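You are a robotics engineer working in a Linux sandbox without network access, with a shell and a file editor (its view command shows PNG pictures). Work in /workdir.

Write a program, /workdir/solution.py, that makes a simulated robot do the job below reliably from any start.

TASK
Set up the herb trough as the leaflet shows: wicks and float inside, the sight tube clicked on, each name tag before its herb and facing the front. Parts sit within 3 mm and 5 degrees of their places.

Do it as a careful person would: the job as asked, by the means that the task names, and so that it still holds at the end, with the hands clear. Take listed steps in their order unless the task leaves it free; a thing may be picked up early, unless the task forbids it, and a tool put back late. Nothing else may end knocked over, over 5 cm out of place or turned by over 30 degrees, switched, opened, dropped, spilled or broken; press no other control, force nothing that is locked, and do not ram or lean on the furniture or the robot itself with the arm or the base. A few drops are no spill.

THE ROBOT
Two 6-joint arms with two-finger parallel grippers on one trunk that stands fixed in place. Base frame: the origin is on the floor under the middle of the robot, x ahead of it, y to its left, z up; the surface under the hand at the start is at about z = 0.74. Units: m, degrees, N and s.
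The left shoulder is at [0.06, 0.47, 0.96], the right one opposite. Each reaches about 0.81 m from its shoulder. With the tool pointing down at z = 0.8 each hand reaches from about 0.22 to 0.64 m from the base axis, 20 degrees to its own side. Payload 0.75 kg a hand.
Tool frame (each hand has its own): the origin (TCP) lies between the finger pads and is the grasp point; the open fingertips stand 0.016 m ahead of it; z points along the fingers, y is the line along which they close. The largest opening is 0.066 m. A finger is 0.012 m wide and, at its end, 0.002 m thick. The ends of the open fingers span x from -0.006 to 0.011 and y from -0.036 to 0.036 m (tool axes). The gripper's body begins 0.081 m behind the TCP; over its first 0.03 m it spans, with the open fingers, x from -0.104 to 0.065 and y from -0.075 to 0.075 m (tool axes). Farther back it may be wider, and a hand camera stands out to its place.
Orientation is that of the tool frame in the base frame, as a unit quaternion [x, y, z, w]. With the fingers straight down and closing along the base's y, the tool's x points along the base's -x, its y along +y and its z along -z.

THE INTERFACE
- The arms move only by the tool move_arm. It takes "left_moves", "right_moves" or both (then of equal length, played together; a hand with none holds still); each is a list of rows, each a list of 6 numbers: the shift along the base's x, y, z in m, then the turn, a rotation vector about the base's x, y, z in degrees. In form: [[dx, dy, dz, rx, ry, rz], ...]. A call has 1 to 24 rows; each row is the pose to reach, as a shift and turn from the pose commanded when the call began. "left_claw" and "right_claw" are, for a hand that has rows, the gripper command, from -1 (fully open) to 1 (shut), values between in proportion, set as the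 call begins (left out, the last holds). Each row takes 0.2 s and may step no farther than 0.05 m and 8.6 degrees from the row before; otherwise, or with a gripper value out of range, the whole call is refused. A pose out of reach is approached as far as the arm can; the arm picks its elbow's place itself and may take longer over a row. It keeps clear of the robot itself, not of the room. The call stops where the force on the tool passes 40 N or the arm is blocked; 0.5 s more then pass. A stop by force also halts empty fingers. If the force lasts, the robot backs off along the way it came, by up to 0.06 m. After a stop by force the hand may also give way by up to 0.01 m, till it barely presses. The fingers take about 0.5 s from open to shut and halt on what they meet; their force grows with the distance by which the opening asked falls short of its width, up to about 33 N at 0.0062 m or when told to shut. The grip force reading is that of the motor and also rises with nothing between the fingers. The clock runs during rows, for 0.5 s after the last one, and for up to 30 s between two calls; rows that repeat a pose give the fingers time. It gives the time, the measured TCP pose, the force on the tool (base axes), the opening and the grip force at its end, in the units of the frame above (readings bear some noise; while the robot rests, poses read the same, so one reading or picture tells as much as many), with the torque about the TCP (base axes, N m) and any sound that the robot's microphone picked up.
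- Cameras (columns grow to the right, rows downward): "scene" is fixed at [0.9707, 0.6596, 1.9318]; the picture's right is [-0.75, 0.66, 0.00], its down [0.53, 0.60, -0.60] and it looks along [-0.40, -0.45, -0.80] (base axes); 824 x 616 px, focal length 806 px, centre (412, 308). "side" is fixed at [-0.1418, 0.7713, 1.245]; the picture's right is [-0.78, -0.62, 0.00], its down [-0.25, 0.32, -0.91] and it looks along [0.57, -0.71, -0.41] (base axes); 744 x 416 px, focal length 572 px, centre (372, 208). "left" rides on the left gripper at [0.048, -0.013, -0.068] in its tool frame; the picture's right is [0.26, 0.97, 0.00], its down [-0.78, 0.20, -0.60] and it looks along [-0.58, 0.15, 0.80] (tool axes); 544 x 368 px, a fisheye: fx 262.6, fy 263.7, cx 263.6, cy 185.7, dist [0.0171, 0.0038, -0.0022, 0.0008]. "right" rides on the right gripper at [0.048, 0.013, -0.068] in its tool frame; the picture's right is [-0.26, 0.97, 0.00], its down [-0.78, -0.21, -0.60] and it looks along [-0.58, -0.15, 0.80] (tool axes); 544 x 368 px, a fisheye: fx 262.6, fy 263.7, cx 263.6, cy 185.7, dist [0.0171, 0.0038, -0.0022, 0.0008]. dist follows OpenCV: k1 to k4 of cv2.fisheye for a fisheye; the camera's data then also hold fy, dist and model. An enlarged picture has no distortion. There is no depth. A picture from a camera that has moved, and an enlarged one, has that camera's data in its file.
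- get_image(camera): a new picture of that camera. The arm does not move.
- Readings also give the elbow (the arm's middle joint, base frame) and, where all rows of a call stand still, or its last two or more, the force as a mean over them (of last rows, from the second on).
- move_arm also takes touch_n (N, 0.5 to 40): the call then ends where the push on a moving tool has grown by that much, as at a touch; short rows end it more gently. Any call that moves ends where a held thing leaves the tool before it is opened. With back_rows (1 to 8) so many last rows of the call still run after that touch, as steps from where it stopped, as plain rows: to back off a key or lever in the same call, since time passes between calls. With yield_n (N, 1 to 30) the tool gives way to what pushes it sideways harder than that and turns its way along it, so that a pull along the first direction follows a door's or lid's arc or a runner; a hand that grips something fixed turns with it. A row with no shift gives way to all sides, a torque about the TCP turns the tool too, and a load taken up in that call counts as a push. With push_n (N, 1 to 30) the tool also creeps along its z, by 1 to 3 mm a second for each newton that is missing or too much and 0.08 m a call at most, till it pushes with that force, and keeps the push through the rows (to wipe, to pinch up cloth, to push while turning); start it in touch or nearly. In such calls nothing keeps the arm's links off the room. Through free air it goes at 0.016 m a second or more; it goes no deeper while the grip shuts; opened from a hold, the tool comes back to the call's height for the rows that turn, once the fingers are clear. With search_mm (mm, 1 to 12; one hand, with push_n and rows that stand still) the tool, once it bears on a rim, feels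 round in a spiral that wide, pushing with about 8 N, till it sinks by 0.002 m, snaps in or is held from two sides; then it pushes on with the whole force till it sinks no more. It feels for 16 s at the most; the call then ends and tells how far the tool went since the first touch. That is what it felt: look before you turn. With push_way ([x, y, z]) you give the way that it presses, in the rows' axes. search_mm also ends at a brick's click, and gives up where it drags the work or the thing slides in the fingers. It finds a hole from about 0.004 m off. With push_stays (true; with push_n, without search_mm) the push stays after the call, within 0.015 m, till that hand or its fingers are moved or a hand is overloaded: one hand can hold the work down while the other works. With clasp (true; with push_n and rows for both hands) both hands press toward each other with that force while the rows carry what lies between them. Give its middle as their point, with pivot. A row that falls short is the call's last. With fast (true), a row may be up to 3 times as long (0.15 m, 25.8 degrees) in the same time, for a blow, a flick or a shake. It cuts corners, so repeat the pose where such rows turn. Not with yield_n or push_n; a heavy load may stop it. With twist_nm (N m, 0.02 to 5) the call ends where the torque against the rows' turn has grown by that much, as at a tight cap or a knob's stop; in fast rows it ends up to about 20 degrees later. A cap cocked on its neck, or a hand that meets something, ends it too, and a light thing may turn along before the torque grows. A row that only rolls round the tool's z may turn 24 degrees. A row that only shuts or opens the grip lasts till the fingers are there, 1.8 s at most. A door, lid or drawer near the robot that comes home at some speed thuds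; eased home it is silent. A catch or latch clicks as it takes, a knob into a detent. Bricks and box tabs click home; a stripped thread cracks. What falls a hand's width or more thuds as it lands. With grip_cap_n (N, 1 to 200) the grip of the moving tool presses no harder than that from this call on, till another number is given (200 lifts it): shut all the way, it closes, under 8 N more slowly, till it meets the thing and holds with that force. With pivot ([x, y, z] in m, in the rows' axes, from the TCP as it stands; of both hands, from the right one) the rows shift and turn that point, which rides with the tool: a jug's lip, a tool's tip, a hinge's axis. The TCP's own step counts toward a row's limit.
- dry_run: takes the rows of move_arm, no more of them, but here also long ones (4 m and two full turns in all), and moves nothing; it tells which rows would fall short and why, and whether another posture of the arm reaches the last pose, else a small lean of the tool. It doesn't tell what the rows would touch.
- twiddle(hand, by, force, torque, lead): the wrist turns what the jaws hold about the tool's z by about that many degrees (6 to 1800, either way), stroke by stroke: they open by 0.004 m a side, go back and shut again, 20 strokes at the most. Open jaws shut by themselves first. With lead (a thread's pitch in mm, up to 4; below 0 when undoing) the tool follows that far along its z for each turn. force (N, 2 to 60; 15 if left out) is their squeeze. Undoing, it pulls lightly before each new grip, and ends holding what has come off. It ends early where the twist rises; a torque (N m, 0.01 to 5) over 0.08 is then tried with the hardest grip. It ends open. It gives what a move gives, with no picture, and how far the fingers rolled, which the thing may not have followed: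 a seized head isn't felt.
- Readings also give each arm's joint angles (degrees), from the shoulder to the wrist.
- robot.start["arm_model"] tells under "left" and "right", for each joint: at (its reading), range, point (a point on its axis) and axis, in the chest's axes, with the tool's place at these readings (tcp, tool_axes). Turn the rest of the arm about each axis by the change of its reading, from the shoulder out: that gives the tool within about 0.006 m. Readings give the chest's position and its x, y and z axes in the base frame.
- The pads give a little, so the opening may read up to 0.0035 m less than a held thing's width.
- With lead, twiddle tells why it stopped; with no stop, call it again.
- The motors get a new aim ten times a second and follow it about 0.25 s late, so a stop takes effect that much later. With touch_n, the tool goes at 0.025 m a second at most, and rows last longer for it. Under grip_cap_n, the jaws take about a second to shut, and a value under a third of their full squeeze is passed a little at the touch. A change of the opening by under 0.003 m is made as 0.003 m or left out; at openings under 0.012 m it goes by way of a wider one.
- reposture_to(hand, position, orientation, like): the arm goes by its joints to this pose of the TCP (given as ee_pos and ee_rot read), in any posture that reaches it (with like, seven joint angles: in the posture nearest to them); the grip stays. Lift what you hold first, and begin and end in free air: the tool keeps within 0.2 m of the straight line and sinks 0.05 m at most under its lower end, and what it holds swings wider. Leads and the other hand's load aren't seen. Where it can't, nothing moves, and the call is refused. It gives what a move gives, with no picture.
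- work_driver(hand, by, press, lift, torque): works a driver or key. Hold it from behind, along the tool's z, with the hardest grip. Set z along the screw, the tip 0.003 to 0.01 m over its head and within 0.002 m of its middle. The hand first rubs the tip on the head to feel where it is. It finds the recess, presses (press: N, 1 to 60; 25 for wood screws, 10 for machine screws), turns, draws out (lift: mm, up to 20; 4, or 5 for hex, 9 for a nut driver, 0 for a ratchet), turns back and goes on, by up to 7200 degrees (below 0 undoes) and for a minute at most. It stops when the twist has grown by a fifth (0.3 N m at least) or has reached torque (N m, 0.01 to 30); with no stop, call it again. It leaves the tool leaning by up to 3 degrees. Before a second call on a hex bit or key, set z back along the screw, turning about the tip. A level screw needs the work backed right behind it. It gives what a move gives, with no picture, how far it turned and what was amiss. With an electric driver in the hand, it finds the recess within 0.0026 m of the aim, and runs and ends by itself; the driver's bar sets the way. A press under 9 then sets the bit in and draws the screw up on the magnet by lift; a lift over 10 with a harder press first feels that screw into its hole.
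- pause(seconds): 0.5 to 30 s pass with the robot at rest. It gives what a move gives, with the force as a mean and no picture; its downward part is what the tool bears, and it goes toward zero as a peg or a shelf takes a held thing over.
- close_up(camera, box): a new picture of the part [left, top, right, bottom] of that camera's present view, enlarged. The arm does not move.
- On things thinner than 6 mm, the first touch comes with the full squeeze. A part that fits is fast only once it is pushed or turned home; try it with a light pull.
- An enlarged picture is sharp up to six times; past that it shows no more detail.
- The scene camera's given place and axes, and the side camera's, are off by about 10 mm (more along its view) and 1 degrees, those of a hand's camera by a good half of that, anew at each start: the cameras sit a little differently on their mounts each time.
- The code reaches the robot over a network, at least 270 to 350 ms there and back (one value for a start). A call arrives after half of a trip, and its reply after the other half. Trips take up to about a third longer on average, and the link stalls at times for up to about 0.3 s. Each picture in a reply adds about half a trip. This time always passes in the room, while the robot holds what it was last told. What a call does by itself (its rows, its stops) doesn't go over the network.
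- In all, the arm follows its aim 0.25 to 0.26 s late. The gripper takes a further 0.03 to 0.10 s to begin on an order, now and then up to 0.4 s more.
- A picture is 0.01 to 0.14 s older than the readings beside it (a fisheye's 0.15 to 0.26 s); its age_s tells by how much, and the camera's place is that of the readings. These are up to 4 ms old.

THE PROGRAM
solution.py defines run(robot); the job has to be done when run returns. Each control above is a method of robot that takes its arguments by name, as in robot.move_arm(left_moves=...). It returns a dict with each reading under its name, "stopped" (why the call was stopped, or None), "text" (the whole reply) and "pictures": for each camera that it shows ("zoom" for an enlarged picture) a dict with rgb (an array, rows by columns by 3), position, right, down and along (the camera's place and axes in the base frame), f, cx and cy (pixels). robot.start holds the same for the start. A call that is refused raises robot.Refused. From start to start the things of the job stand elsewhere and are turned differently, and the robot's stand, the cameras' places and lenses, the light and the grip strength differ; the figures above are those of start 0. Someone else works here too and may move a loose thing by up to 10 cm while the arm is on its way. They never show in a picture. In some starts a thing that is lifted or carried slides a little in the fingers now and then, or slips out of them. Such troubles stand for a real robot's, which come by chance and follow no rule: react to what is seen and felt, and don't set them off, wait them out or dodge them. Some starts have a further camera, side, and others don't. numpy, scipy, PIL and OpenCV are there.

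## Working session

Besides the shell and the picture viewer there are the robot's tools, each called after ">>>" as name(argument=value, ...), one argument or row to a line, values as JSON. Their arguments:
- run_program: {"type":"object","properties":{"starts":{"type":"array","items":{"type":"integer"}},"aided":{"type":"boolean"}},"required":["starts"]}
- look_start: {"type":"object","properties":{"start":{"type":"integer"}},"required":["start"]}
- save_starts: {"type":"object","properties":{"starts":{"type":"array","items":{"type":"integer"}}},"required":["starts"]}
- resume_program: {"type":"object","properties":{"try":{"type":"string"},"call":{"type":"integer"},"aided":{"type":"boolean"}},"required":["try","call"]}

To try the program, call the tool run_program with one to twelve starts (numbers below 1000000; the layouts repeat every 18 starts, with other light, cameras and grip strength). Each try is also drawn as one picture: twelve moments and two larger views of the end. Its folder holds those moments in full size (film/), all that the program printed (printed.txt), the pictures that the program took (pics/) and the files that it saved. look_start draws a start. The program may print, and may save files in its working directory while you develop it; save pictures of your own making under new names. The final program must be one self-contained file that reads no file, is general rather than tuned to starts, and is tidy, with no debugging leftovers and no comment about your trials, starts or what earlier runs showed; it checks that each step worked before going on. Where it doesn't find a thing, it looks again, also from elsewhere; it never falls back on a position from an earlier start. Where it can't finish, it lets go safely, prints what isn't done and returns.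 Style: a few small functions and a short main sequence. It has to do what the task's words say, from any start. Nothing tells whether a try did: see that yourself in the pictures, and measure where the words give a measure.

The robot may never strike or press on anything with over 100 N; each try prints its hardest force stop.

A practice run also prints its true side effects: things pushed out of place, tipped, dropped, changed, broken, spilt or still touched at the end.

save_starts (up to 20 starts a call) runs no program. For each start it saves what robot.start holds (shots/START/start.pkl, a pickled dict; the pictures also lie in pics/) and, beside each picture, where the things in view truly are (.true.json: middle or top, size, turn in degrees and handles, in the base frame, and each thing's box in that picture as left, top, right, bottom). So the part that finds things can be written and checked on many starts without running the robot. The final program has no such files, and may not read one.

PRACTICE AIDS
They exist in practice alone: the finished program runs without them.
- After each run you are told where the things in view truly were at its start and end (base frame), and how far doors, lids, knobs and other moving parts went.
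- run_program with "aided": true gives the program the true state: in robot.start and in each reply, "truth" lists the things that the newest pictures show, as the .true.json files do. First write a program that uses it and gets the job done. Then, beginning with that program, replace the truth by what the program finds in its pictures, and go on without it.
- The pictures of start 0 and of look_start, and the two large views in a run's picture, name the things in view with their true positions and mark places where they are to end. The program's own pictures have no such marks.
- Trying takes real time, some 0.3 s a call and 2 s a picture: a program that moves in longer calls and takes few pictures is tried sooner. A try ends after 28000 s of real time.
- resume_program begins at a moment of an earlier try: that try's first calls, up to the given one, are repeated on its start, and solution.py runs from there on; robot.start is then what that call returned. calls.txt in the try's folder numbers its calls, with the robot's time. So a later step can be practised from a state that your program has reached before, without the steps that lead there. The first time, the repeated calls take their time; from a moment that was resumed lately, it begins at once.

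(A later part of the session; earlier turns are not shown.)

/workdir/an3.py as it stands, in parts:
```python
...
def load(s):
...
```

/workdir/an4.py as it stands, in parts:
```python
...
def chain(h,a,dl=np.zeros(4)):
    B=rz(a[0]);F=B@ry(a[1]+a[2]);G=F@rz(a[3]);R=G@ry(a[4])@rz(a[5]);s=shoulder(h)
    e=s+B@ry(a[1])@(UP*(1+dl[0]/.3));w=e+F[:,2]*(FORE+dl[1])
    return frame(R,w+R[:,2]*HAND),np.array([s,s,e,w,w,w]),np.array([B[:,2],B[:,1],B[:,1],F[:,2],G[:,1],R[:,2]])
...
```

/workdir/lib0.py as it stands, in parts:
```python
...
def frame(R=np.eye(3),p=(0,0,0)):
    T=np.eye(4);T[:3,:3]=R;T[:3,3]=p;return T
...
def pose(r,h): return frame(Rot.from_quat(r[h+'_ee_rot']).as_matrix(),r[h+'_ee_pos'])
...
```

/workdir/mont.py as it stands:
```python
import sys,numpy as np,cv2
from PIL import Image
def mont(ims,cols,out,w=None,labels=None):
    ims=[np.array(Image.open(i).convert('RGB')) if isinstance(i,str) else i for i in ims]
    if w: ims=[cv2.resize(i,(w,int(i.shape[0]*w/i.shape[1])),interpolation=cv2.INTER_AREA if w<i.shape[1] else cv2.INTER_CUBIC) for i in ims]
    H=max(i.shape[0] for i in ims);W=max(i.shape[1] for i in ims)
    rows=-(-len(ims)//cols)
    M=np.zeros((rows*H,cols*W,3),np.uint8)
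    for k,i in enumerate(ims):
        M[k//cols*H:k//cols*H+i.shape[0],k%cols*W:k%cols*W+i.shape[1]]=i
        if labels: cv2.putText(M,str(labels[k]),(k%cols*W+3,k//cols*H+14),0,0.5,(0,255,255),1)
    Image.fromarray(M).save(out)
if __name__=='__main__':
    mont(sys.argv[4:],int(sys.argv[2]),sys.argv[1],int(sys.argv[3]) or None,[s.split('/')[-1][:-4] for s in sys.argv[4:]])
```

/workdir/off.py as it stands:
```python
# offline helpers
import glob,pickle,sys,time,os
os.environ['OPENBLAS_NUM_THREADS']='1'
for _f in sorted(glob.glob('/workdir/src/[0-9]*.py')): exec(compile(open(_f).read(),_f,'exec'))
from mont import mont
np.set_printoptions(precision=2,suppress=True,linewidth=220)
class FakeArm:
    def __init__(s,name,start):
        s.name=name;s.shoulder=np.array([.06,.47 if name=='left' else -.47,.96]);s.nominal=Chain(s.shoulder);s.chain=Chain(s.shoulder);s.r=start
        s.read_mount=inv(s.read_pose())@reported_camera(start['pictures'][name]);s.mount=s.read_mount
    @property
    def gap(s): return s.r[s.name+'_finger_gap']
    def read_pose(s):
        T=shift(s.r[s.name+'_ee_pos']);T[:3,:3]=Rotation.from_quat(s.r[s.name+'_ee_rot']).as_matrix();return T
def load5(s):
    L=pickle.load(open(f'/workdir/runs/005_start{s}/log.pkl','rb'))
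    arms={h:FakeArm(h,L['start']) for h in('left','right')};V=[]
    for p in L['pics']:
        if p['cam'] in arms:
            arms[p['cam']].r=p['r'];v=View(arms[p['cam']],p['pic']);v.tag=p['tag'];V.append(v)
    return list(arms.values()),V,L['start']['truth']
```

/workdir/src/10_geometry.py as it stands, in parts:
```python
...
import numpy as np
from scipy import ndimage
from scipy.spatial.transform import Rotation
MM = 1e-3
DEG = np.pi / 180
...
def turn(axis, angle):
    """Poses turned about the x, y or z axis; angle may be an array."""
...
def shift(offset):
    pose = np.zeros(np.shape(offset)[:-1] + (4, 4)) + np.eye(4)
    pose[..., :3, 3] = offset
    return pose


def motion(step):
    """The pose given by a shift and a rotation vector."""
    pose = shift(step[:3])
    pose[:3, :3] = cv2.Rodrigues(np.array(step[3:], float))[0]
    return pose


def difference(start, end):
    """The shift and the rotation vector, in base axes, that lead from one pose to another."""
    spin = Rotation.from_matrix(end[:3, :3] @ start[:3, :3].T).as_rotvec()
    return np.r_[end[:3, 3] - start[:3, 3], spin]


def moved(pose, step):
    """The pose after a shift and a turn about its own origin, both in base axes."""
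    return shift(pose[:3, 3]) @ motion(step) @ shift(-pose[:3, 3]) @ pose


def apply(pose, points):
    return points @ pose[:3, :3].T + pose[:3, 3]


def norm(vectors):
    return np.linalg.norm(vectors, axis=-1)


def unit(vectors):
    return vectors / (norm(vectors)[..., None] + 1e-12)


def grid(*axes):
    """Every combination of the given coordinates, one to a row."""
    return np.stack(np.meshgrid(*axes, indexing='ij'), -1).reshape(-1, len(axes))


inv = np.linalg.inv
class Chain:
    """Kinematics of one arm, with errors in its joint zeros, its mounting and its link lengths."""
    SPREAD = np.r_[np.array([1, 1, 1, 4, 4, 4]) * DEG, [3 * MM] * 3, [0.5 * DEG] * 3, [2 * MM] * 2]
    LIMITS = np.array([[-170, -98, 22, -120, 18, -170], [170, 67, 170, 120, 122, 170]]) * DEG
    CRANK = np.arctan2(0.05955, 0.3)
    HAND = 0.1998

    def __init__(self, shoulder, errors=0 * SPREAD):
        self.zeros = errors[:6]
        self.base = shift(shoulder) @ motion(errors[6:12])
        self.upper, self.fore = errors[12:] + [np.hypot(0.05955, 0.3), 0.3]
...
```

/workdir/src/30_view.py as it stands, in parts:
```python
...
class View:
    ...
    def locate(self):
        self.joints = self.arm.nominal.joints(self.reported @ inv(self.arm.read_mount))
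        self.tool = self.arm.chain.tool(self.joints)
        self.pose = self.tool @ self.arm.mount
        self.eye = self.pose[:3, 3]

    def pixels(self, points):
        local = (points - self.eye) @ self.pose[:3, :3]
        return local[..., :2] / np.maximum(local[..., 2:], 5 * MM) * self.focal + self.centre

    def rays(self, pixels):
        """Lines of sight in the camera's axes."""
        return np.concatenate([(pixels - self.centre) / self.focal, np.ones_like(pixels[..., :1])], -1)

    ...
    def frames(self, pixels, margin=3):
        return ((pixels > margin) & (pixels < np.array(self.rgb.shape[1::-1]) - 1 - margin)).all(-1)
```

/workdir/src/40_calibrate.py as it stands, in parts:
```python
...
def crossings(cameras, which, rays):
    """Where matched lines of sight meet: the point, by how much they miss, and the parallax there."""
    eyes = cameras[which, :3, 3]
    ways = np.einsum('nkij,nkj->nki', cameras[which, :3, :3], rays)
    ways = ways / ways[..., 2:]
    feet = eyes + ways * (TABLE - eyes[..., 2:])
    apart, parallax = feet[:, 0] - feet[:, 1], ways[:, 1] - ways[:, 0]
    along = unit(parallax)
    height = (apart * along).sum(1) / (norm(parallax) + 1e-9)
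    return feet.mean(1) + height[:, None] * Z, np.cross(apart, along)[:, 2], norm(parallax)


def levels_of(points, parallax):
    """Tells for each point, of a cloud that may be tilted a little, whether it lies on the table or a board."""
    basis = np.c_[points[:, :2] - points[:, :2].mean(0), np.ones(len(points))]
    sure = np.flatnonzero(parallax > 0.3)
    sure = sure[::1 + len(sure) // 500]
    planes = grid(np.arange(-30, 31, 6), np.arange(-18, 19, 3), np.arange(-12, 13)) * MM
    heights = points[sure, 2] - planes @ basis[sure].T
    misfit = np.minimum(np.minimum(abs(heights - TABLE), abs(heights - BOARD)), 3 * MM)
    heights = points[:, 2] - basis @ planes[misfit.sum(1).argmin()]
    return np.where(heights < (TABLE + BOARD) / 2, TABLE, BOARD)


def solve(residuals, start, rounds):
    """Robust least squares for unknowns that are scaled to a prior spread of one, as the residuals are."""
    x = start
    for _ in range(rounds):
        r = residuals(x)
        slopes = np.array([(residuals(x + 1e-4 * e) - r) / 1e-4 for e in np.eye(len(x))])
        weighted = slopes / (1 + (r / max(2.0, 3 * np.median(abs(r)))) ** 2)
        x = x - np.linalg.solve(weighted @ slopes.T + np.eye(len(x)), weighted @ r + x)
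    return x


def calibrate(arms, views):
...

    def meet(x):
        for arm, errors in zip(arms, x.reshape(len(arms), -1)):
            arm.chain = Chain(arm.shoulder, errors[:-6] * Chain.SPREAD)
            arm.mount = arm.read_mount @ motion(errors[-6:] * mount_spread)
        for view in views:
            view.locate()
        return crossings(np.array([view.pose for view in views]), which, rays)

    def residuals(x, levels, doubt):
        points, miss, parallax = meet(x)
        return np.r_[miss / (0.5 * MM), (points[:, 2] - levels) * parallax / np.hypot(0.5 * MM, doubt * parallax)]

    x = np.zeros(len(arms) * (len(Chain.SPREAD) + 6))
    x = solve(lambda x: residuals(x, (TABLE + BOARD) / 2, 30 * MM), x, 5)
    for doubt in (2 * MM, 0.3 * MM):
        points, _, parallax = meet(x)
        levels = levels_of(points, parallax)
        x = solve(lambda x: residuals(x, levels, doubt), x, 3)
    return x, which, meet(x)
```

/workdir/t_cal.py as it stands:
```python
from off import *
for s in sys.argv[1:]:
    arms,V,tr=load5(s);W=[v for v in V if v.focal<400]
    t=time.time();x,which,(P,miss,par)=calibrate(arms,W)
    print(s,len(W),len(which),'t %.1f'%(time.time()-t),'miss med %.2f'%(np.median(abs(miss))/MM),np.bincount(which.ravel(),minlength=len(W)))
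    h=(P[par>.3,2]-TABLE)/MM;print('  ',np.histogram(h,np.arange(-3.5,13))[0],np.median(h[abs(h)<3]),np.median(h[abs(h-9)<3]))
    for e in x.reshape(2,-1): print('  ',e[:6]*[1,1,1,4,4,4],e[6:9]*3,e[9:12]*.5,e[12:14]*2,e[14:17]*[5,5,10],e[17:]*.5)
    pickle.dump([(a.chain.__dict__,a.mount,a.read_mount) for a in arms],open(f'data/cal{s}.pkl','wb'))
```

```bash
cd /workdir; python3 - <<'E'
s=open('src/40_calibrate.py').read()
s=s.replace('''    return feet.mean(1) + height[:, None] * Z, np.cross(apart, along)[:, 2], norm(parallax)''','''    blur = 0.002 * (eyes[..., 2] - TABLE).mean(1)
    return feet.mean(1) + height[:, None] * Z, np.cross(apart, along)[:, 2] / blur, blur / (norm(parallax) + 1e-9)''')
s=s.replace("the point, by how much they miss, and the parallax there","the point, how badly they miss, and the spread of its height")
s=s.replace("def levels_of(points, parallax)","def levels_of(points, spread)").replace("parallax > 0.3","spread < 2 * MM")
s=s[:s.index('    def meet(x)')]+'''    def meet(x):
        for arm, errors in zip(arms, x[1:].reshape(len(arms), -1)):
            arm.chain = Chain(arm.shoulder, errors[:-6] * Chain.SPREAD)
            arm.mount = arm.read_mount @ motion(errors[-6:] * mount_spread)
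        for view in views:
            view.locate()
        return crossings(np.array([view.pose for view in views]), which, rays)

    def residuals(x, on_board, doubt):
        points, miss, spread = meet(x)
        levels = TABLE + on_board * (BOARD - TABLE + x[0] * MM)
        return np.r_[miss, (points[:, 2] - levels) / spread * np.minimum(1, first_spread / doubt)]

    x = np.zeros(1 + len(arms) * (len(Chain.SPREAD) + 6))
    first_spread = meet(x)[2]
    x = solve(lambda x: residuals(x, 0.3, 30 * MM), x, 5)
    for doubt in (2 * MM, 0.3 * MM):
        on_board = levels_of(meet(x)[0], first_spread)
        x = solve(lambda x: residuals(x, on_board, doubt), x, 3)
    return x, which, meet(x)
'''
s=s.replace("return np.where(heights < (TABLE + BOARD) / 2, TABLE, BOARD)","return heights > (TABLE + BOARD) / 2")
s=s.replace("weighted = slopes / (1","weighted = min(1, 1000 / len(r)) * slopes / (1")
open('src/40_calibrate.py','w').write(s)
s=open('t_cal.py').read()
s=s.replace("np.median(abs(miss))/MM),np.bincount(which.ravel(),minlength=len(W))","np.median(abs(miss)))").replace("par>.3","par<2*MM").replace("x.reshape","x[1:].reshape")
open('t_cal.py','w').write(s)
E
python3 t_cal.py 1 5 8 & python3 t_cal.py 10 16 17 > /tmp/o; wait; cat /tmp/o
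```

```text
1 36 8368 t 12.3 miss med 0.82
   [ 191  455 1116 2123 1113  471  226  139   89   89   99  193  229  181   86   55] 0.0102298280998947 8.896252651556136
   [ 0.48 -0.26  0.18 -1.06  1.99 -2.02] [0.76 0.12 0.83] [0.02 0.22 0.12] [-0.14 -0.26] [-1.3   4.56  2.25] [0.49 0.42 0.29]
   [ 0.91 -0.32  0.29 -2.48 -0.32 -6.11] [-0.76 -0.12  0.09] [-0.24  0.15  0.23] [ 0.27 -0.02] [2.21 2.25 5.57] [ 0.69 -0.04 -0.17]
5 34 9656 t 11.0 miss med 0.83
   [ 151  408 1316 2851 1348  513  221  122   83   81  117  175  249  150   88   48] 0.02561778598142439 8.861046592352983
   [-0.16 -0.36  0.15  0.11 -0.06 -1.1 ] [-0.5   0.91  0.35] [ 0.19  0.26 -0.04] [ 0.06 -0.39] [-1.15  9.82 -2.77] [-0.11  0.61  0.45]
   [-0.75  0.02  0.39  2.67  0.48  4.48] [ 0.5  -0.91  0.5 ] [ 0.3   0.05 -0.19] [-0.33 -0.22] [-3.64  0.61 -0.05] [0.   0.13 0.22]
8 36 16518 t 10.7 miss med 0.58
   [ 127  431 2184 7887 2202  489  180   96   55   61   81  165  397  201   66   33] -0.0010462710279268705 9.049967467455733
   [-0.28 -0.34 -0.59 -0.29 -1.1  -2.25] [-0.16 -1.13 -0.8 ] [-0.06  0.65 -0.07] [0.18 0.08] [ 0.95 -3.92  1.59] [-0.16 -0.08 -0.12]
   [-0.02 -0.16 -0.41 -1.93  1.87  2.65] [ 0.16  1.13 -0.34] [-0.29  0.27 -0.  ] [0.37 0.6 ] [ 0.56 -5.64  3.06] [ 0.48 -0.4  -0.25]
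10 36 14610 t 12.0 miss med 0.65
   [ 154  468 1932 6233 1914  455  183  101   68   79  102  242  585  268  105   37] -0.009612926740953931 8.972177151475691
   [ 0.69 -0.24  0.6  -1.77 -1.39 -3.36] [-0.18  1.64  0.68] [-0.01 -0.1   0.17] [-0.92 -0.74] [-1.84  2.8   4.38] [-0.41  0.39  0.25]
   [-1.03  0.18 -0.07  4.91 -1.17 -2.78] [ 0.18 -1.64 -0.21] [ 0.36 -0.15 -0.26] [-0.68 -0.34] [ 0.32 -2.15 18.63] [ 0.17 -0.6  -0.5 ]
16 35 8172 t 11.3 miss med 0.91
   [ 132  339 1286 2783 1286  427  197  117   70   60   67  114  119   60   40   25] 0.013131491116424865 8.570768176429432
   [ 0.13 -0.22  0.12 -1.54 -0.57  2.55] [-0.05  0.73  0.42] [-0.2   0.32  0.03] [0.41 0.2 ] [ 1.42  3.76 -8.67] [-0.1  -0.32 -0.21]
   [-0.22 -0.45 -0.32  0.07  1.16 -1.27] [ 0.05 -0.73 -0.69] [-0.01  0.67 -0.05] [-0.47 -0.52] [ 0.73  2.24 -8.61] [-0.39  0.38  0.25]
17 35 13357 t 9.4 miss med 0.61
   [ 200  507 2054 5251 1912  566  174  100   49   42   70  200  455  234   77   18] -0.00921408190290851 9.024605644793793
   [-1.05 -0.51 -0.86  4.62  1.42 -2.1 ] [-0.09 -1.42  0.05] [ 0.42  0.92 -0.26] [-0.18  0.61] [ 2.7   1.98 -6.5 ] [0.54 0.28 0.14]
   [ 0.88  0.02 -0.05 -2.61 -0.61  3.26] [0.09 1.42 0.43] [-0.16 -0.06  0.22] [0.65 0.62] [-3.43 -0.81 17.38] [ 0.57 -0.25 -0.09]
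```

```bash
cd /workdir; sed -i 's/\[3 \* MM\] \* 3, \[0.5 \* DEG\] \* 3, \[2 \* MM\] \* 2\]/[1.5 * MM] * 3, [0.5 * DEG] * 3, [0.4 * MM] * 2]/' src/10_geometry.py; sed -i 's/e\[6:9\]\*3/e[6:9]*1.5/; s/e\[12:14\]\*2/e[12:14]*.4/' t_cal.py; python3 t_cal.py 1 5 8 >/dev/null & python3 t_cal.py 10 16 17 > /tmp/o; wait; cat >> off.py <<'E'
def load5c(s):
    arms,V,tr=load5(s)
    for a,(c,m,rm) in zip(arms,pickle.load(open(f'/workdir/data/cal{s}.pkl','rb'))): a.chain.__dict__=c;a.mount=m;a.read_mount=rm
    for v in V: v.locate()
    return arms,V,tr
def crop(v,P,half,size=400,gamma=1):
    """view re-aimed at the point P, half = half width in m at that point"""
    import copy
    w=copy.copy(v);z=unit(P-v.eye);x=unit(np.cross(v.pose[:3,1],z));w.pose=v.pose.copy();w.pose[:3,:3]=np.c_[x,np.cross(z,x),z]
    w.focal=size/2/half*norm(P-v.eye);w.centre=np.array([size/2-.5]*2)
    px=np.stack(np.meshgrid(np.arange(size),np.arange(size)),-1).astype(float)
    m=v.pixels(w.rays(px)@w.pose[:3,:3].T+v.eye).astype(np.float32)
    w.rgb=(255*(cv2.remap(v.rgb,m,None,cv2.INTER_CUBIC)/255)**gamma).astype(np.uint8);return w
def line(w,P,col=(0,255,0),closed=False):
    cv2.polylines(w.rgb,[np.clip(w.pixels(P)*16,-1e6,1e6).round().astype(np.int32)],closed,col,1,cv2.LINE_AA,4)
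def dots(w,P,col=(0,255,0),r=1):
    for p in w.pixels(np.atleast_2d(P)):
        if abs(p).max()<1e4: cv2.circle(w.rgb,tuple(int(x) for x in (p*16).round()),int(r*16),col,-1,cv2.LINE_AA,4)
E
python3 - <<'E'
from off import *
ims=[]
for s in (1,5,8,10,16,17):
    arms,V,tr=load5c(s)
    for v in [v for v in V if v.tag=='fingers'][1::3]:
        w=crop(v,apply(v.tool,Z*.004),.03,gamma=.6)
        for sg in(1,-1):
            line(w,apply(v.tool,np.array([[6,0,-10],[6,0,16],[-4,0,16],[-4,0,-10]])*MM+sg*Y*v.gap/2));dots(w,apply(v.tool,sg*Y*v.gap/2),(255,0,0),2)
        ims.append(w.rgb);print(v.gap,end=' ')
mont(ims,4,'v/a.png')
E
```

```text
0.0329 0.0329 0.033 0.033 0.033 0.033 0.033 0.033 0.033 0.033 0.0331 0.0331 
```

View /workdir/v/a.png

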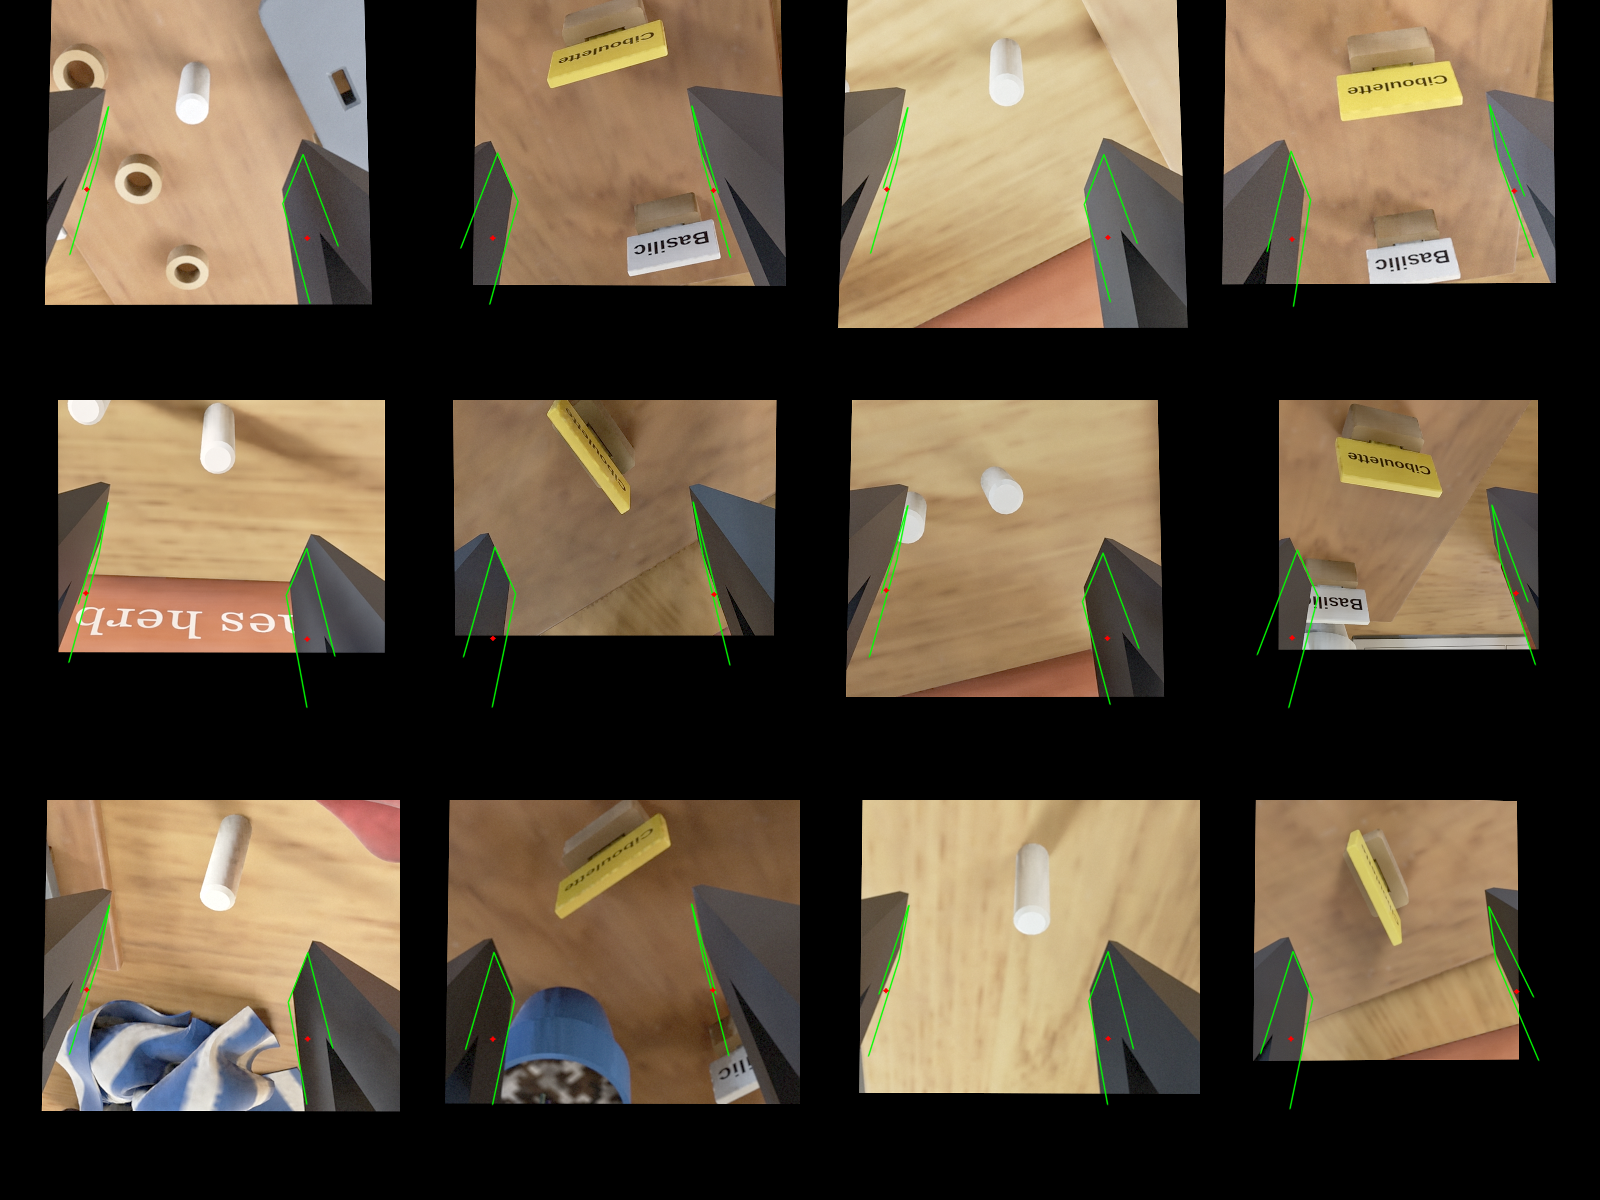

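```bash
cd /workdir; python3 - <<'E'
from off import *
ims=[];lab=[]
for s in (1,5,16,17,10):
    arms,V,tr=load5c(s)
    for i,v in enumerate(V):
        if v.focal>400 and 'pot' in v.tag: ims.append((255*(v.rgb/255)**.7).astype(np.uint8));lab.append(f'{s}:{i}')
    print([(t['name'],t['centre'],t['size'],t['yaw'],t['tilt']) for t in tr if t['tilt']>5])
mont(ims,5,'v/a.png',330,lab)
E
```

```text
Traceback (most recent call last):
  File "<stdin>", line 7, in <module>
KeyError: 'tilt'
```

View /workdir/v/a.png

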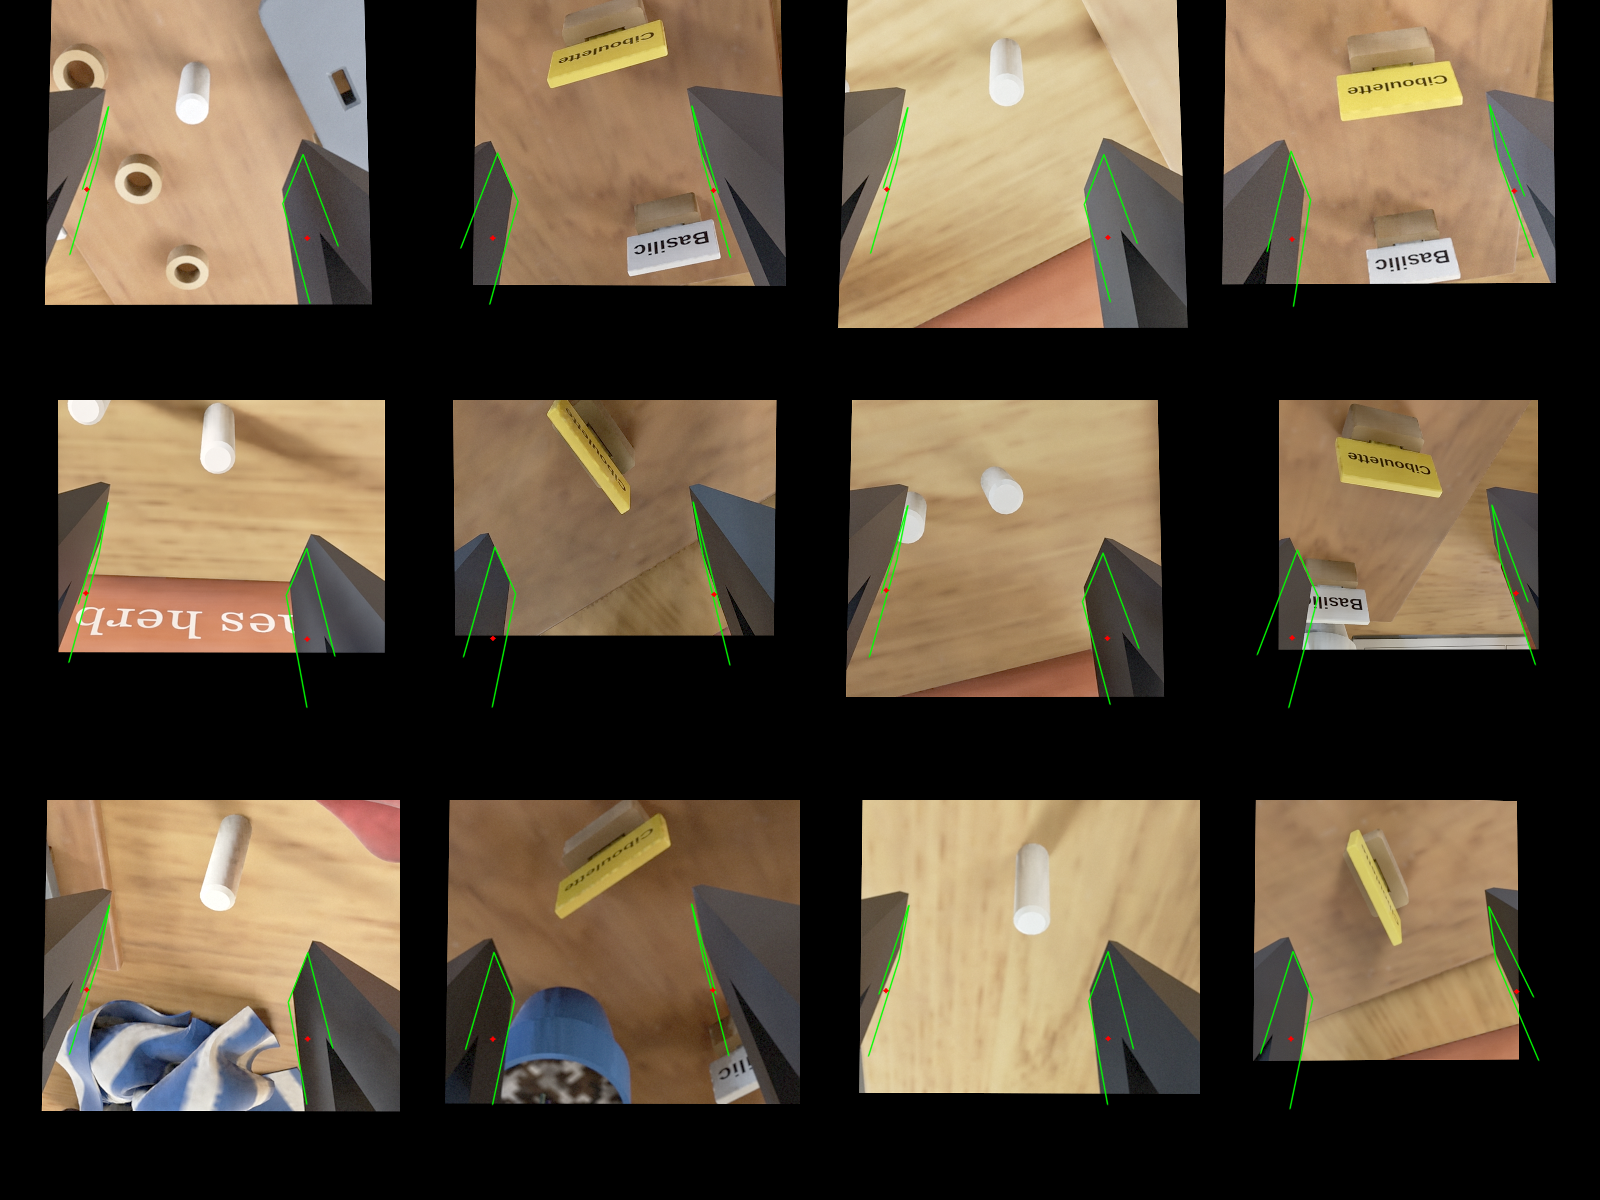

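```bash
cd /workdir; rm v/a.png; python3 - <<'E'
from off import *
ims=[];lab=[]
for s in (1,5,16,17,10):
    arms,V,tr=load5c(s)
    for i,v in enumerate(V):
        if v.focal>400 and 'pot' in v.tag: ims.append((255*(v.rgb/255)**.7).astype(np.uint8));lab.append(f'{s}:{i}')
    print([(t['name'],t['centre'],t['size'],t['yaw'],t['tilt']) for t in tr if t.get('tilt',0)>5])
mont(ims,5,'v/a.png',330,lab)
E
```

```text
[('wick stick', [0.355, 0.166, 0.746], [0.012, 0.012, 0.041], -7.0, 90)]
[('basil pot', [0.696, -0.068, 0.769], [0.058, 0.058, 0.114], -18.0, 90), ('sage pot', [0.661, -0.568, 0.769], [0.058, 0.058, 0.114], -173.0, 90)]
[('basil pot', [0.432, -0.123, 0.769], [0.058, 0.058, 0.114], -174.0, 90)]
[('wick stick', [0.622, 0.159, 0.751], [0.012, 0.012, 0.041], 164.0, 105), ('sage pot', [0.406, -0.573, 0.769], [0.058, 0.058, 0.114], -178.0, 90)]
[]
```

View /workdir/v/a.png

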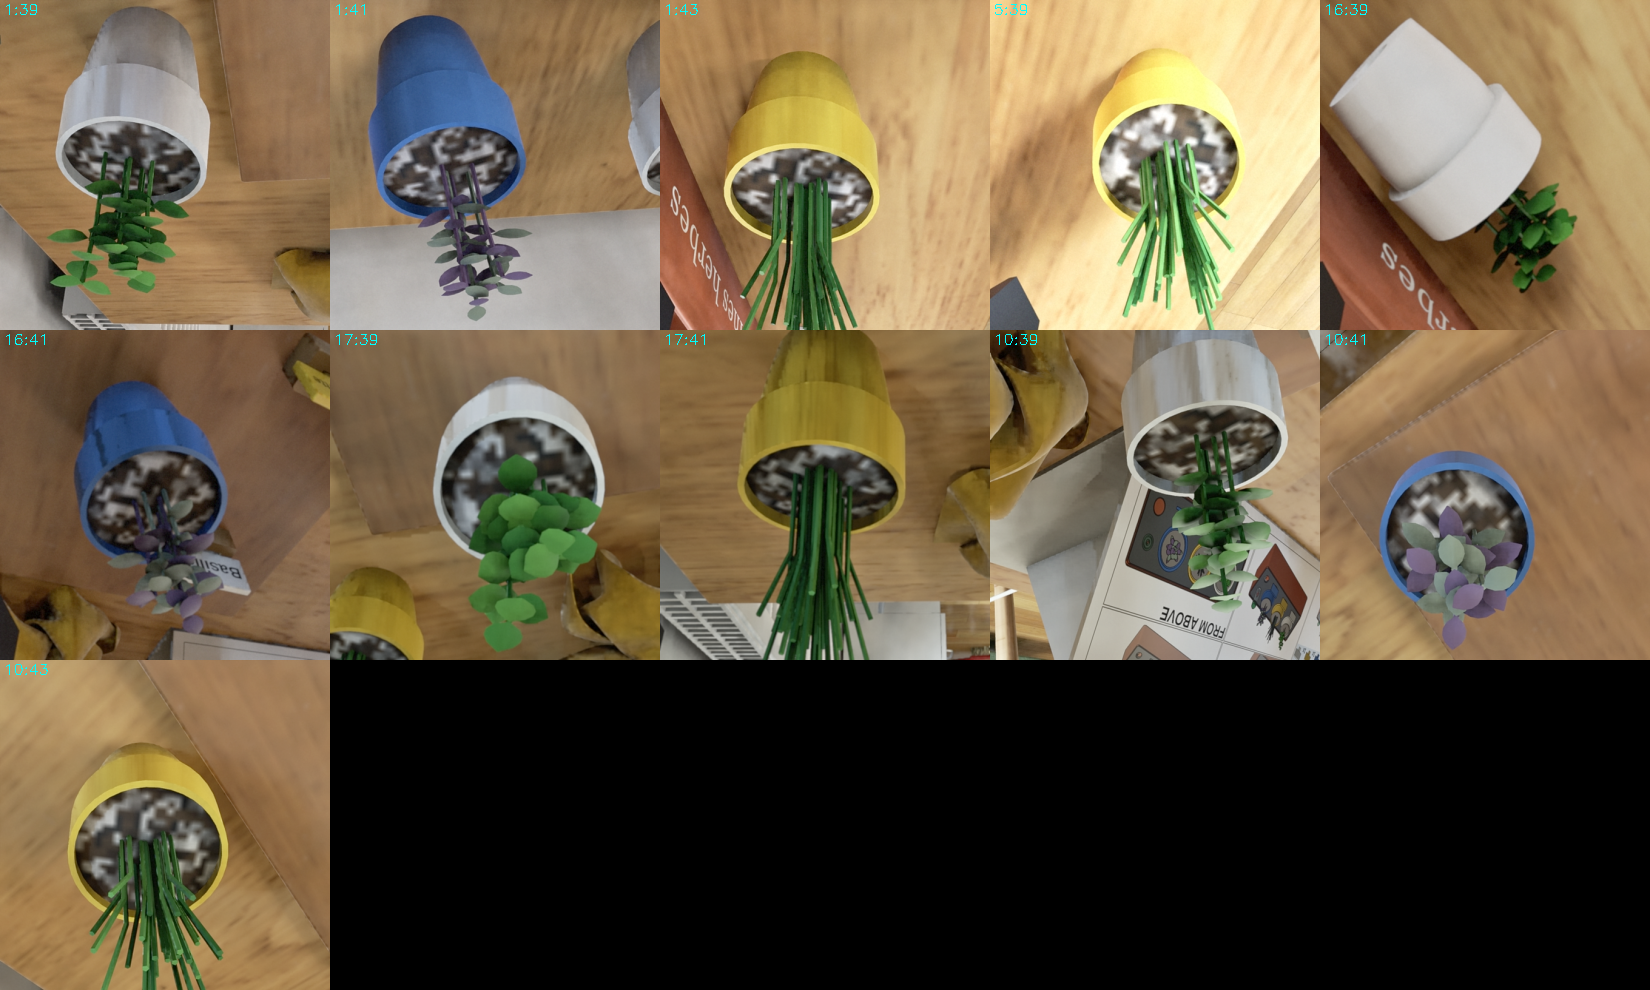

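```bash
cd /workdir; sed -i 's/^from scipy import ndimage/from scipy import ndimage\nfrom scipy.spatial import ConvexHull/' src/10_geometry.py; cat > src/20_shapes.py <<'E'


# ---------------------------------------------------------------- the shapes of the parts and of a hand, in mm

def ring(z, radius, half_x=0, half_y=0, at=(0, 0)):
    """A level circle, or a rectangle whose corners have that radius."""
    angles = (np.arange(4)[:, None] + np.linspace(0, 1, 1 if radius == 0 else 6 if radius < 15 else 10)) * np.pi / 2
    corners = np.maximum([half_x - radius, half_y - radius], 0) * [[1, 1], [-1, 1], [-1, -1], [1, -1]]
    points = (corners[:, None] + radius * np.stack([np.cos(angles), np.sin(angles)], -1)).reshape(-1, 2)
    return np.c_[points + at, np.full(len(points), z)]


def lathe(*profile, at=(0, 0)):
    return np.concatenate([ring(z, radius, at=at) for z, radius in profile])


class Piece:
    """A convex piece. One with a colour is looked for in pictures; a solid one hides things and is kept clear of."""

    def __init__(self, colour, corners, solid=True):
        self.colour, self.solid = colour, solid
        self.corners = np.unique(np.round(corners, 6), axis=0) * MM
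        if solid:
            self.faces = np.unique(ConvexHull(self.corners).equations.round(5), axis=0)

    def hides(self, eye, points):
        """Whether the piece lies between the eye and each point, all in the piece's own frame."""
        start = self.faces[:, :3] @ eye + self.faces[:, 3] + 0.1 * MM
        rate = (points - eye) @ self.faces[:, :3].T + 1e-12
        cut = -start / rate
        return np.where(rate < 0, cut, 0).max(1, initial=0) < np.where(rate > 0, cut, 1).min(1, initial=1)


def finger_pieces(gap):
    sections = [(17, -4.5, 9.5, -0.5, 3), (-35, -27, 28, 1, 26), (-53, -33, 33, 2, 28), (-80, -25, 22, 3, 28)]
    corners = np.concatenate([grid([x0, x1], [y0, y1], [z]) for z, x0, x1, y0, y1 in sections]) + gap / 2 / MM * Y
    return [Piece(None, corners * [1, side, 1]) for side in (1, -1)]
E
cat > t_shape.py <<'E'
from off import *
def shape(kind,p):
    if kind=='wick': return [Piece('white',lathe((0,p['r']-p['c']),(p['c'],p['r']),(p['h']-p['c'],p['r']),(p['h'],p['r']-p['c'])))]
    if kind=='float': return [Piece('white',lathe((0,p['r']-p['c']),(p['c'],p['r']),(p['b'],p['r']))),Piece('red',lathe((p['b'],p['s']),(p['h']-1.5,p['s']),(p['h'],1)))]
    if kind=='tube': return [Piece('green',lathe((p['b'],p['r']),(p['h']-p['c'],p['r']),(p['h'],p['r']-p['c'])))]
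    if kind=='pot': return [Piece('p',lathe((0,p['r0']),(p['z1'],p['r1']),(p['z2'],p['r2']))),Piece('p',lathe((p['z2'],p['r']),(p['h'],p['r']))),Piece(None,lathe((58,14),(80,27),(114,27)))]
    if kind=='tag': return [Piece('t',grid([-p['w'],p['w']],[-p['t'],p['t']],[p['b'],p['h']]))]
    if kind=='deck':
        z=p['z'];L=[Piece('grey',np.r_[ring(z-p['th'],p['c'],p['l'],p['w']),ring(z,p['c'],p['l'],p['w'])])]
        for k,x in enumerate((-100,-20,60)):
            L+=[Piece('r%d'%k,ring(z+.2,p['ro'],at=(-20+p['dx']+(k-1)*p['pitch'],p['y'])),False),Piece('s%d'%k,ring(z+.2,0,p['sl'],p['sw'],at=(x+p['dx'],p['sy'])),False)]
        return L+[Piece('f',ring(z+.2,p['fr'],at=(p['fx'],p['fy'])),False),Piece('b',ring(p['bz'],p['br'],at=(p['bx'],p['by'])),False)]
    if kind=='trough':
        h=p['h'];L=[Piece('t',np.r_[ring(0,p['c'],p['l0'],p['w0']),ring(h,p['c'],p['l'],p['w'])],False)]
        L+=[Piece(None,grid([-144,144],[s*52,s*61],[1,74])) for s in(1,-1)]+[Piece(None,grid([s*145,s*149],[-56,56],[1,74])) for s in(1,-1)]
        for k,x in enumerate((-100,-20,60)): L+=[Piece('o%d'%k,ring(p['sz'],p['so'],at=(x+p['dx'],p['y'])),False),Piece('i%d'%k,ring(p['sz'],p['si'],at=(x+p['dx'],p['y'])),False)]
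        return L+[Piece('fo',ring(p['fz'],p['fo'],at=(p['fx'],p['fy'])),False),Piece('fi',ring(p['fz'],p['fi'],at=(p['fx'],p['fy'])),False)]
P0=dict(wick=dict(r=6,c=1.5,h=41),float=dict(r=13,c=1,b=26,s=2.5,h=88),tube=dict(b=40,r=11,h=50,c=3),pot=dict(r0=21,z1=22,r1=25,z2=38,r2=25,r=29,h=58),tag=dict(w=22,t=2,b=15,h=37),
 deck=dict(z=14,th=6,c=6,l=145,w=57,ro=33.5,dx=0,pitch=80,y=15,sl=7.5,sw=2.5,sy=-40,fr=11,fx=118,fy=-28,bz=23,br=3.5,bx=118,by=24),
 trough=dict(h=75,c=8,l0=150,w0=62,l=150,w=62,sz=15,so=10.5,si=7,dx=0,y=15,fz=15,fo=17.3,fi=14,fx=118,fy=24))
def outline(v,L,T,step):
    eye=apply(inv(T),v.eye);H=[];out=[]
    for p in L: px=v.pixels(apply(T,p.corners)).astype(np.float32);H.append((px,cv2.convexHull(px,returnPoints=False).ravel()))
    for k,(p,(px,i)) in enumerate(zip(L,H)):
        if not p.colour or ((apply(T,p.corners)-v.eye)@v.pose[:3,2]).min()<.02: continue
        j=np.roll(i,-1);d=px[j]-px[i];s=np.r_[0,np.cumsum(norm(p.corners[j]-p.corners[i]))];t=np.linspace(0,s[-1],int(np.clip(s[-1]/step,16,80)),endpoint=False);e=np.searchsorted(s,t,'right')-1;f=((t-s[e])/(s[e+1]-s[e]))[:,None]
        P=p.corners[i[e]]*(1-f)+p.corners[j[e]]*f;N=unit(d[e])[:,::-1]*[1,-1];W=apply(T,P);u=v.pixels(W);ok=v.frames(u,12)
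        for q,(px2,i2) in zip(L,H):
            if q is p: continue
            if q.solid: ok&=~q.hides(eye,P)
            if q.colour==p.colour: ok&=np.array([cv2.pointPolygonTest(px2[i2],tuple(x),True)<-2 for x in u+3*N])
        for q in finger_pieces(v.gap): ok&=~q.hides(apply(inv(v.tool),v.eye),apply(inv(v.tool),W))
        out.append((k,i[e][ok],j[e][ok],f[ok],N[ok],u[ok],W[ok]))
    return out
class Piece(Piece):
    def __init__(s,c,corners,solid=True):
        if FAST: s.colour=c
        else: super().__init__(c,corners,solid)
        s.corners=corners*MM
FAST=False
kind=sys.argv[1];items=[]
for s in (1,5,8,10,16,17):
    arms,V,tr=load5c(s)
    for t in tr:
        if t['name'].split()[-1]==dict(wick='stick').get(kind,kind) and t.get('tilt',9)<3:
            T=shift([*t['centre'][:2],t['foot_top_z'][0]])@turn('z',t['yaw']*DEG);c=np.array(t['centre'])
            vs=[v for v in V if v.frames(v.pixels(c),30) and norm(c-v.eye)<.36 and v.tag!='fingers'];vs.sort(key=lambda v:norm(c-v.eye)/v.focal)
            if len(vs)>1: items.append([s,T,vs[:10],T.copy()])
p=dict(P0[kind]);names=list(p);n=len(names)
for it,reach in enumerate((4,3,2,1.5,1.2,1.2,1.2)):
    FAST=False;L=shape(kind,p);FAST=True;dL=[shape(kind,{**p,k:p[k]+.01}) for k in names];FAST=False
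    A=np.zeros((n+3*len(items),)*2);b=np.zeros(len(A));R=[]
    for m,(s,T,vs,_) in enumerate(items):
        for v in vs:
            for k,i,j,f,N,u,W in outline(v,L,T,2*MM):
                if not len(i): continue
                sc=(v.focal/((W-v.eye)@v.pose[:3,2])*MM);ts=np.linspace(-reach,reach,33);h=max(1,v.focal/500)
                g=lambda o:np.sqrt(cv2.remap(v.rgb.astype(np.float32),(u[:,None]+N[:,None]*(ts*sc[:,None]+o)[...,None]).astype(np.float32),None,cv2.INTER_CUBIC).clip(0))
                G=norm(g(h)-g(-h));a=G.argmax(1);r=ts[a];w=(a>0)*(a<32)*np.minimum(1,G.max(1)/1.5)**2/(1+(r/reach*3)**2)
                J=np.zeros((len(r),len(A)));d=lambda W2:((v.pixels(W2)-u)*N).sum(1)/sc/.01
                for c,l in enumerate(dL): J[:,c]=d(apply(T,l[k].corners[i]*(1-f)+l[k].corners[j]*f))
                J[:,n+3*m:n+3*m+3]=np.c_[d(W+X*1e-5),d(W+Y*1e-5),d(W+np.cross(Z,W-T[:3,3])*.01*DEG)]
                A+=J.T@(J*w[:,None]);b+=J.T@(w*r);R+=list(r[w>.1])
    pr=np.r_[[1e5 if it<2 else 1]*n,[.1]*(3*len(items))];x=np.linalg.solve(A+np.diag(pr),b)
    for c,k in enumerate(names): p[k]+=x[c]
    for m,e in enumerate(items): y=x[n+3*m:];e[1]=moved(e[1],[y[0]*MM,y[1]*MM,0,0,0,y[2]*DEG])
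print(kind,len(items),{k:round(float(x),1) for k,x in p.items()},'med %.2f'%np.median(np.abs(R)))
print('  ',' '.join(f"{s}:{difference(T0,T)[[0,1,5]]/[MM,MM,DEG]}" for s,T,_,T0 in items[:8]))
ims=[];L=shape(kind,p)
for s,T,vs,_ in items[::max(1,len(items)//6)][:6]:
    v=vs[0];C=np.concatenate([q.corners for q in L if q.colour]);w=crop(v,apply(T,(C.max(0)+C.min(0))/2),norm(np.ptp(C,axis=0))*.55,int(sys.argv[2]),.8)
    for o in outline(v,L,T,2*MM): dots(w,o[-1],(255,0,255),1)
    ims.append(w.rgb)
mont(ims,6 if int(sys.argv[2])<400 else 3,f'v/s_{kind}.png')
E
(for k in wick float tube deck; do python3 t_shape.py $k 280; done) > /tmp/o 2>&1 & for k in pot tag trough; do python3 t_shape.py $k 280; done; wait; cat /tmp/o; python3 mont.py v/a.png 1 0 v/s_{wick,float,tube,pot,tag}.png
```

```text
pot 13 {'r0': 20.2, 'z1': 22.5, 'r1': 24.7, 'z2': 36.0, 'r2': 25.0, 'r': 29.3, 'h': 56.0} med 0.30
   1:[-0.57 -0.21 -0.12] 1:[-2.67 -0.39 -3.15] 1:[-0.07 -0.58 -1.37] 5:[-2.96 -0.01  1.33] 8:[-0.09 -1.89  1.54] 8:[-2.04 -3.56 -3.09] 8:[-1.3  -1.12 -2.96] 10:[3.85 3.2  1.61]
tag 18 {'w': 21.9, 't': 1.9, 'b': 13.2, 'h': 36.8} med 0.22
   1:[-1.96  0.56  0.46] 1:[-2.03 -0.13  0.32] 1:[-2.12 -0.86 -0.3 ] 5:[-3.99 -0.17 -0.74] 5:[-3.41  0.15 -0.34] 5:[-2.1   0.42 -4.48] 8:[-2.38 -4.8  -0.59] 8:[-2.12 -4.45 -0.58]
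trough 6 {'h': 74.3, 'c': 6.9, 'l0': 149.4, 'w0': 61.5, 'l': 149.7, 'w': 61.8, 'sz': 15.4, 'so': 10.0, 'si': 7.0, 'dx': 0.3, 'y': 14.6, 'fz': 16.1, 'fo': 16.9, 'fi': 13.9, 'fx': 118.0, 'fy': 23.9} med 0.53
   1:[-1.47  0.27  0.01] 5:[-1.56 -0.5   0.18] 8:[ 0.06 -1.08 -0.22] 10:[1.23 0.63 0.17] 16:[-0.45 -1.13 -0.06] 17:[0.93 1.63 0.01]
wick 16 {'r': 6.1, 'c': 1.5, 'h': 41.3} med 0.15
   1:[-4.64 -0.33  8.33] 1:[-4.85 -0.54  3.45] 5:[-2.87 -0.01  1.57] 5:[-2.3  -0.59 -3.57] 5:[-2.52 -0.55  2.67] 8:[-0.35 -2.95 -2.02] 8:[-1.06 -0.98  0.23] 8:[ 0.86 -3.18  2.49]
float 6 {'r': 13.0, 'c': 1.6, 'b': 28.7, 's': 2.2, 'h': 88.6} med 0.22
   1:[-2.5   1.36  7.42] 5:[-1.57 -0.48 -1.49] 8:[ 1.4  -3.24  7.26] 10:[2.02 3.16 9.31] 16:[-0.77 -3.02  4.22] 17:[ 0.79  2.14 -1.3 ]
tube 6 {'b': 41.8, 'r': 11.0, 'h': 50.2, 'c': 2.7} med 0.23
   1:[-5.44  1.22 -1.7 ] 5:[-1.66 -0.84  1.67] 8:[ 1.37 -2.44  3.03] 10:[2.12 3.37 0.02] 16:[-0.69 -3.36 -0.68] 17:[0.3  2.52 3.92]
deck 6 {'z': 14.8, 'th': 6.8, 'c': 6.9, 'l': 144.7, 'w': 56.9, 'ro': 33.7, 'dx': 0.1, 'pitch': 80.0, 'y': 14.2, 'sl': 7.4, 'sw': 2.1, 'sy': -39.9, 'fr': 10.9, 'fx': 117.6, 'fy': -28.0, 'bz': 22.4, 'br': 3.0, 'bx': 118.1, 'by': 22.3} med 0.23
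   1:[-0.72  1.1   0.55] 5:[-1.92 -0.06 -0.46] 8:[-0.74  0.63 -0.09] 10:[1.76 2.91 0.6 ] 16:[-0.18 -2.77 -0.26] 17:[-0.36  2.03 -0.07]
```

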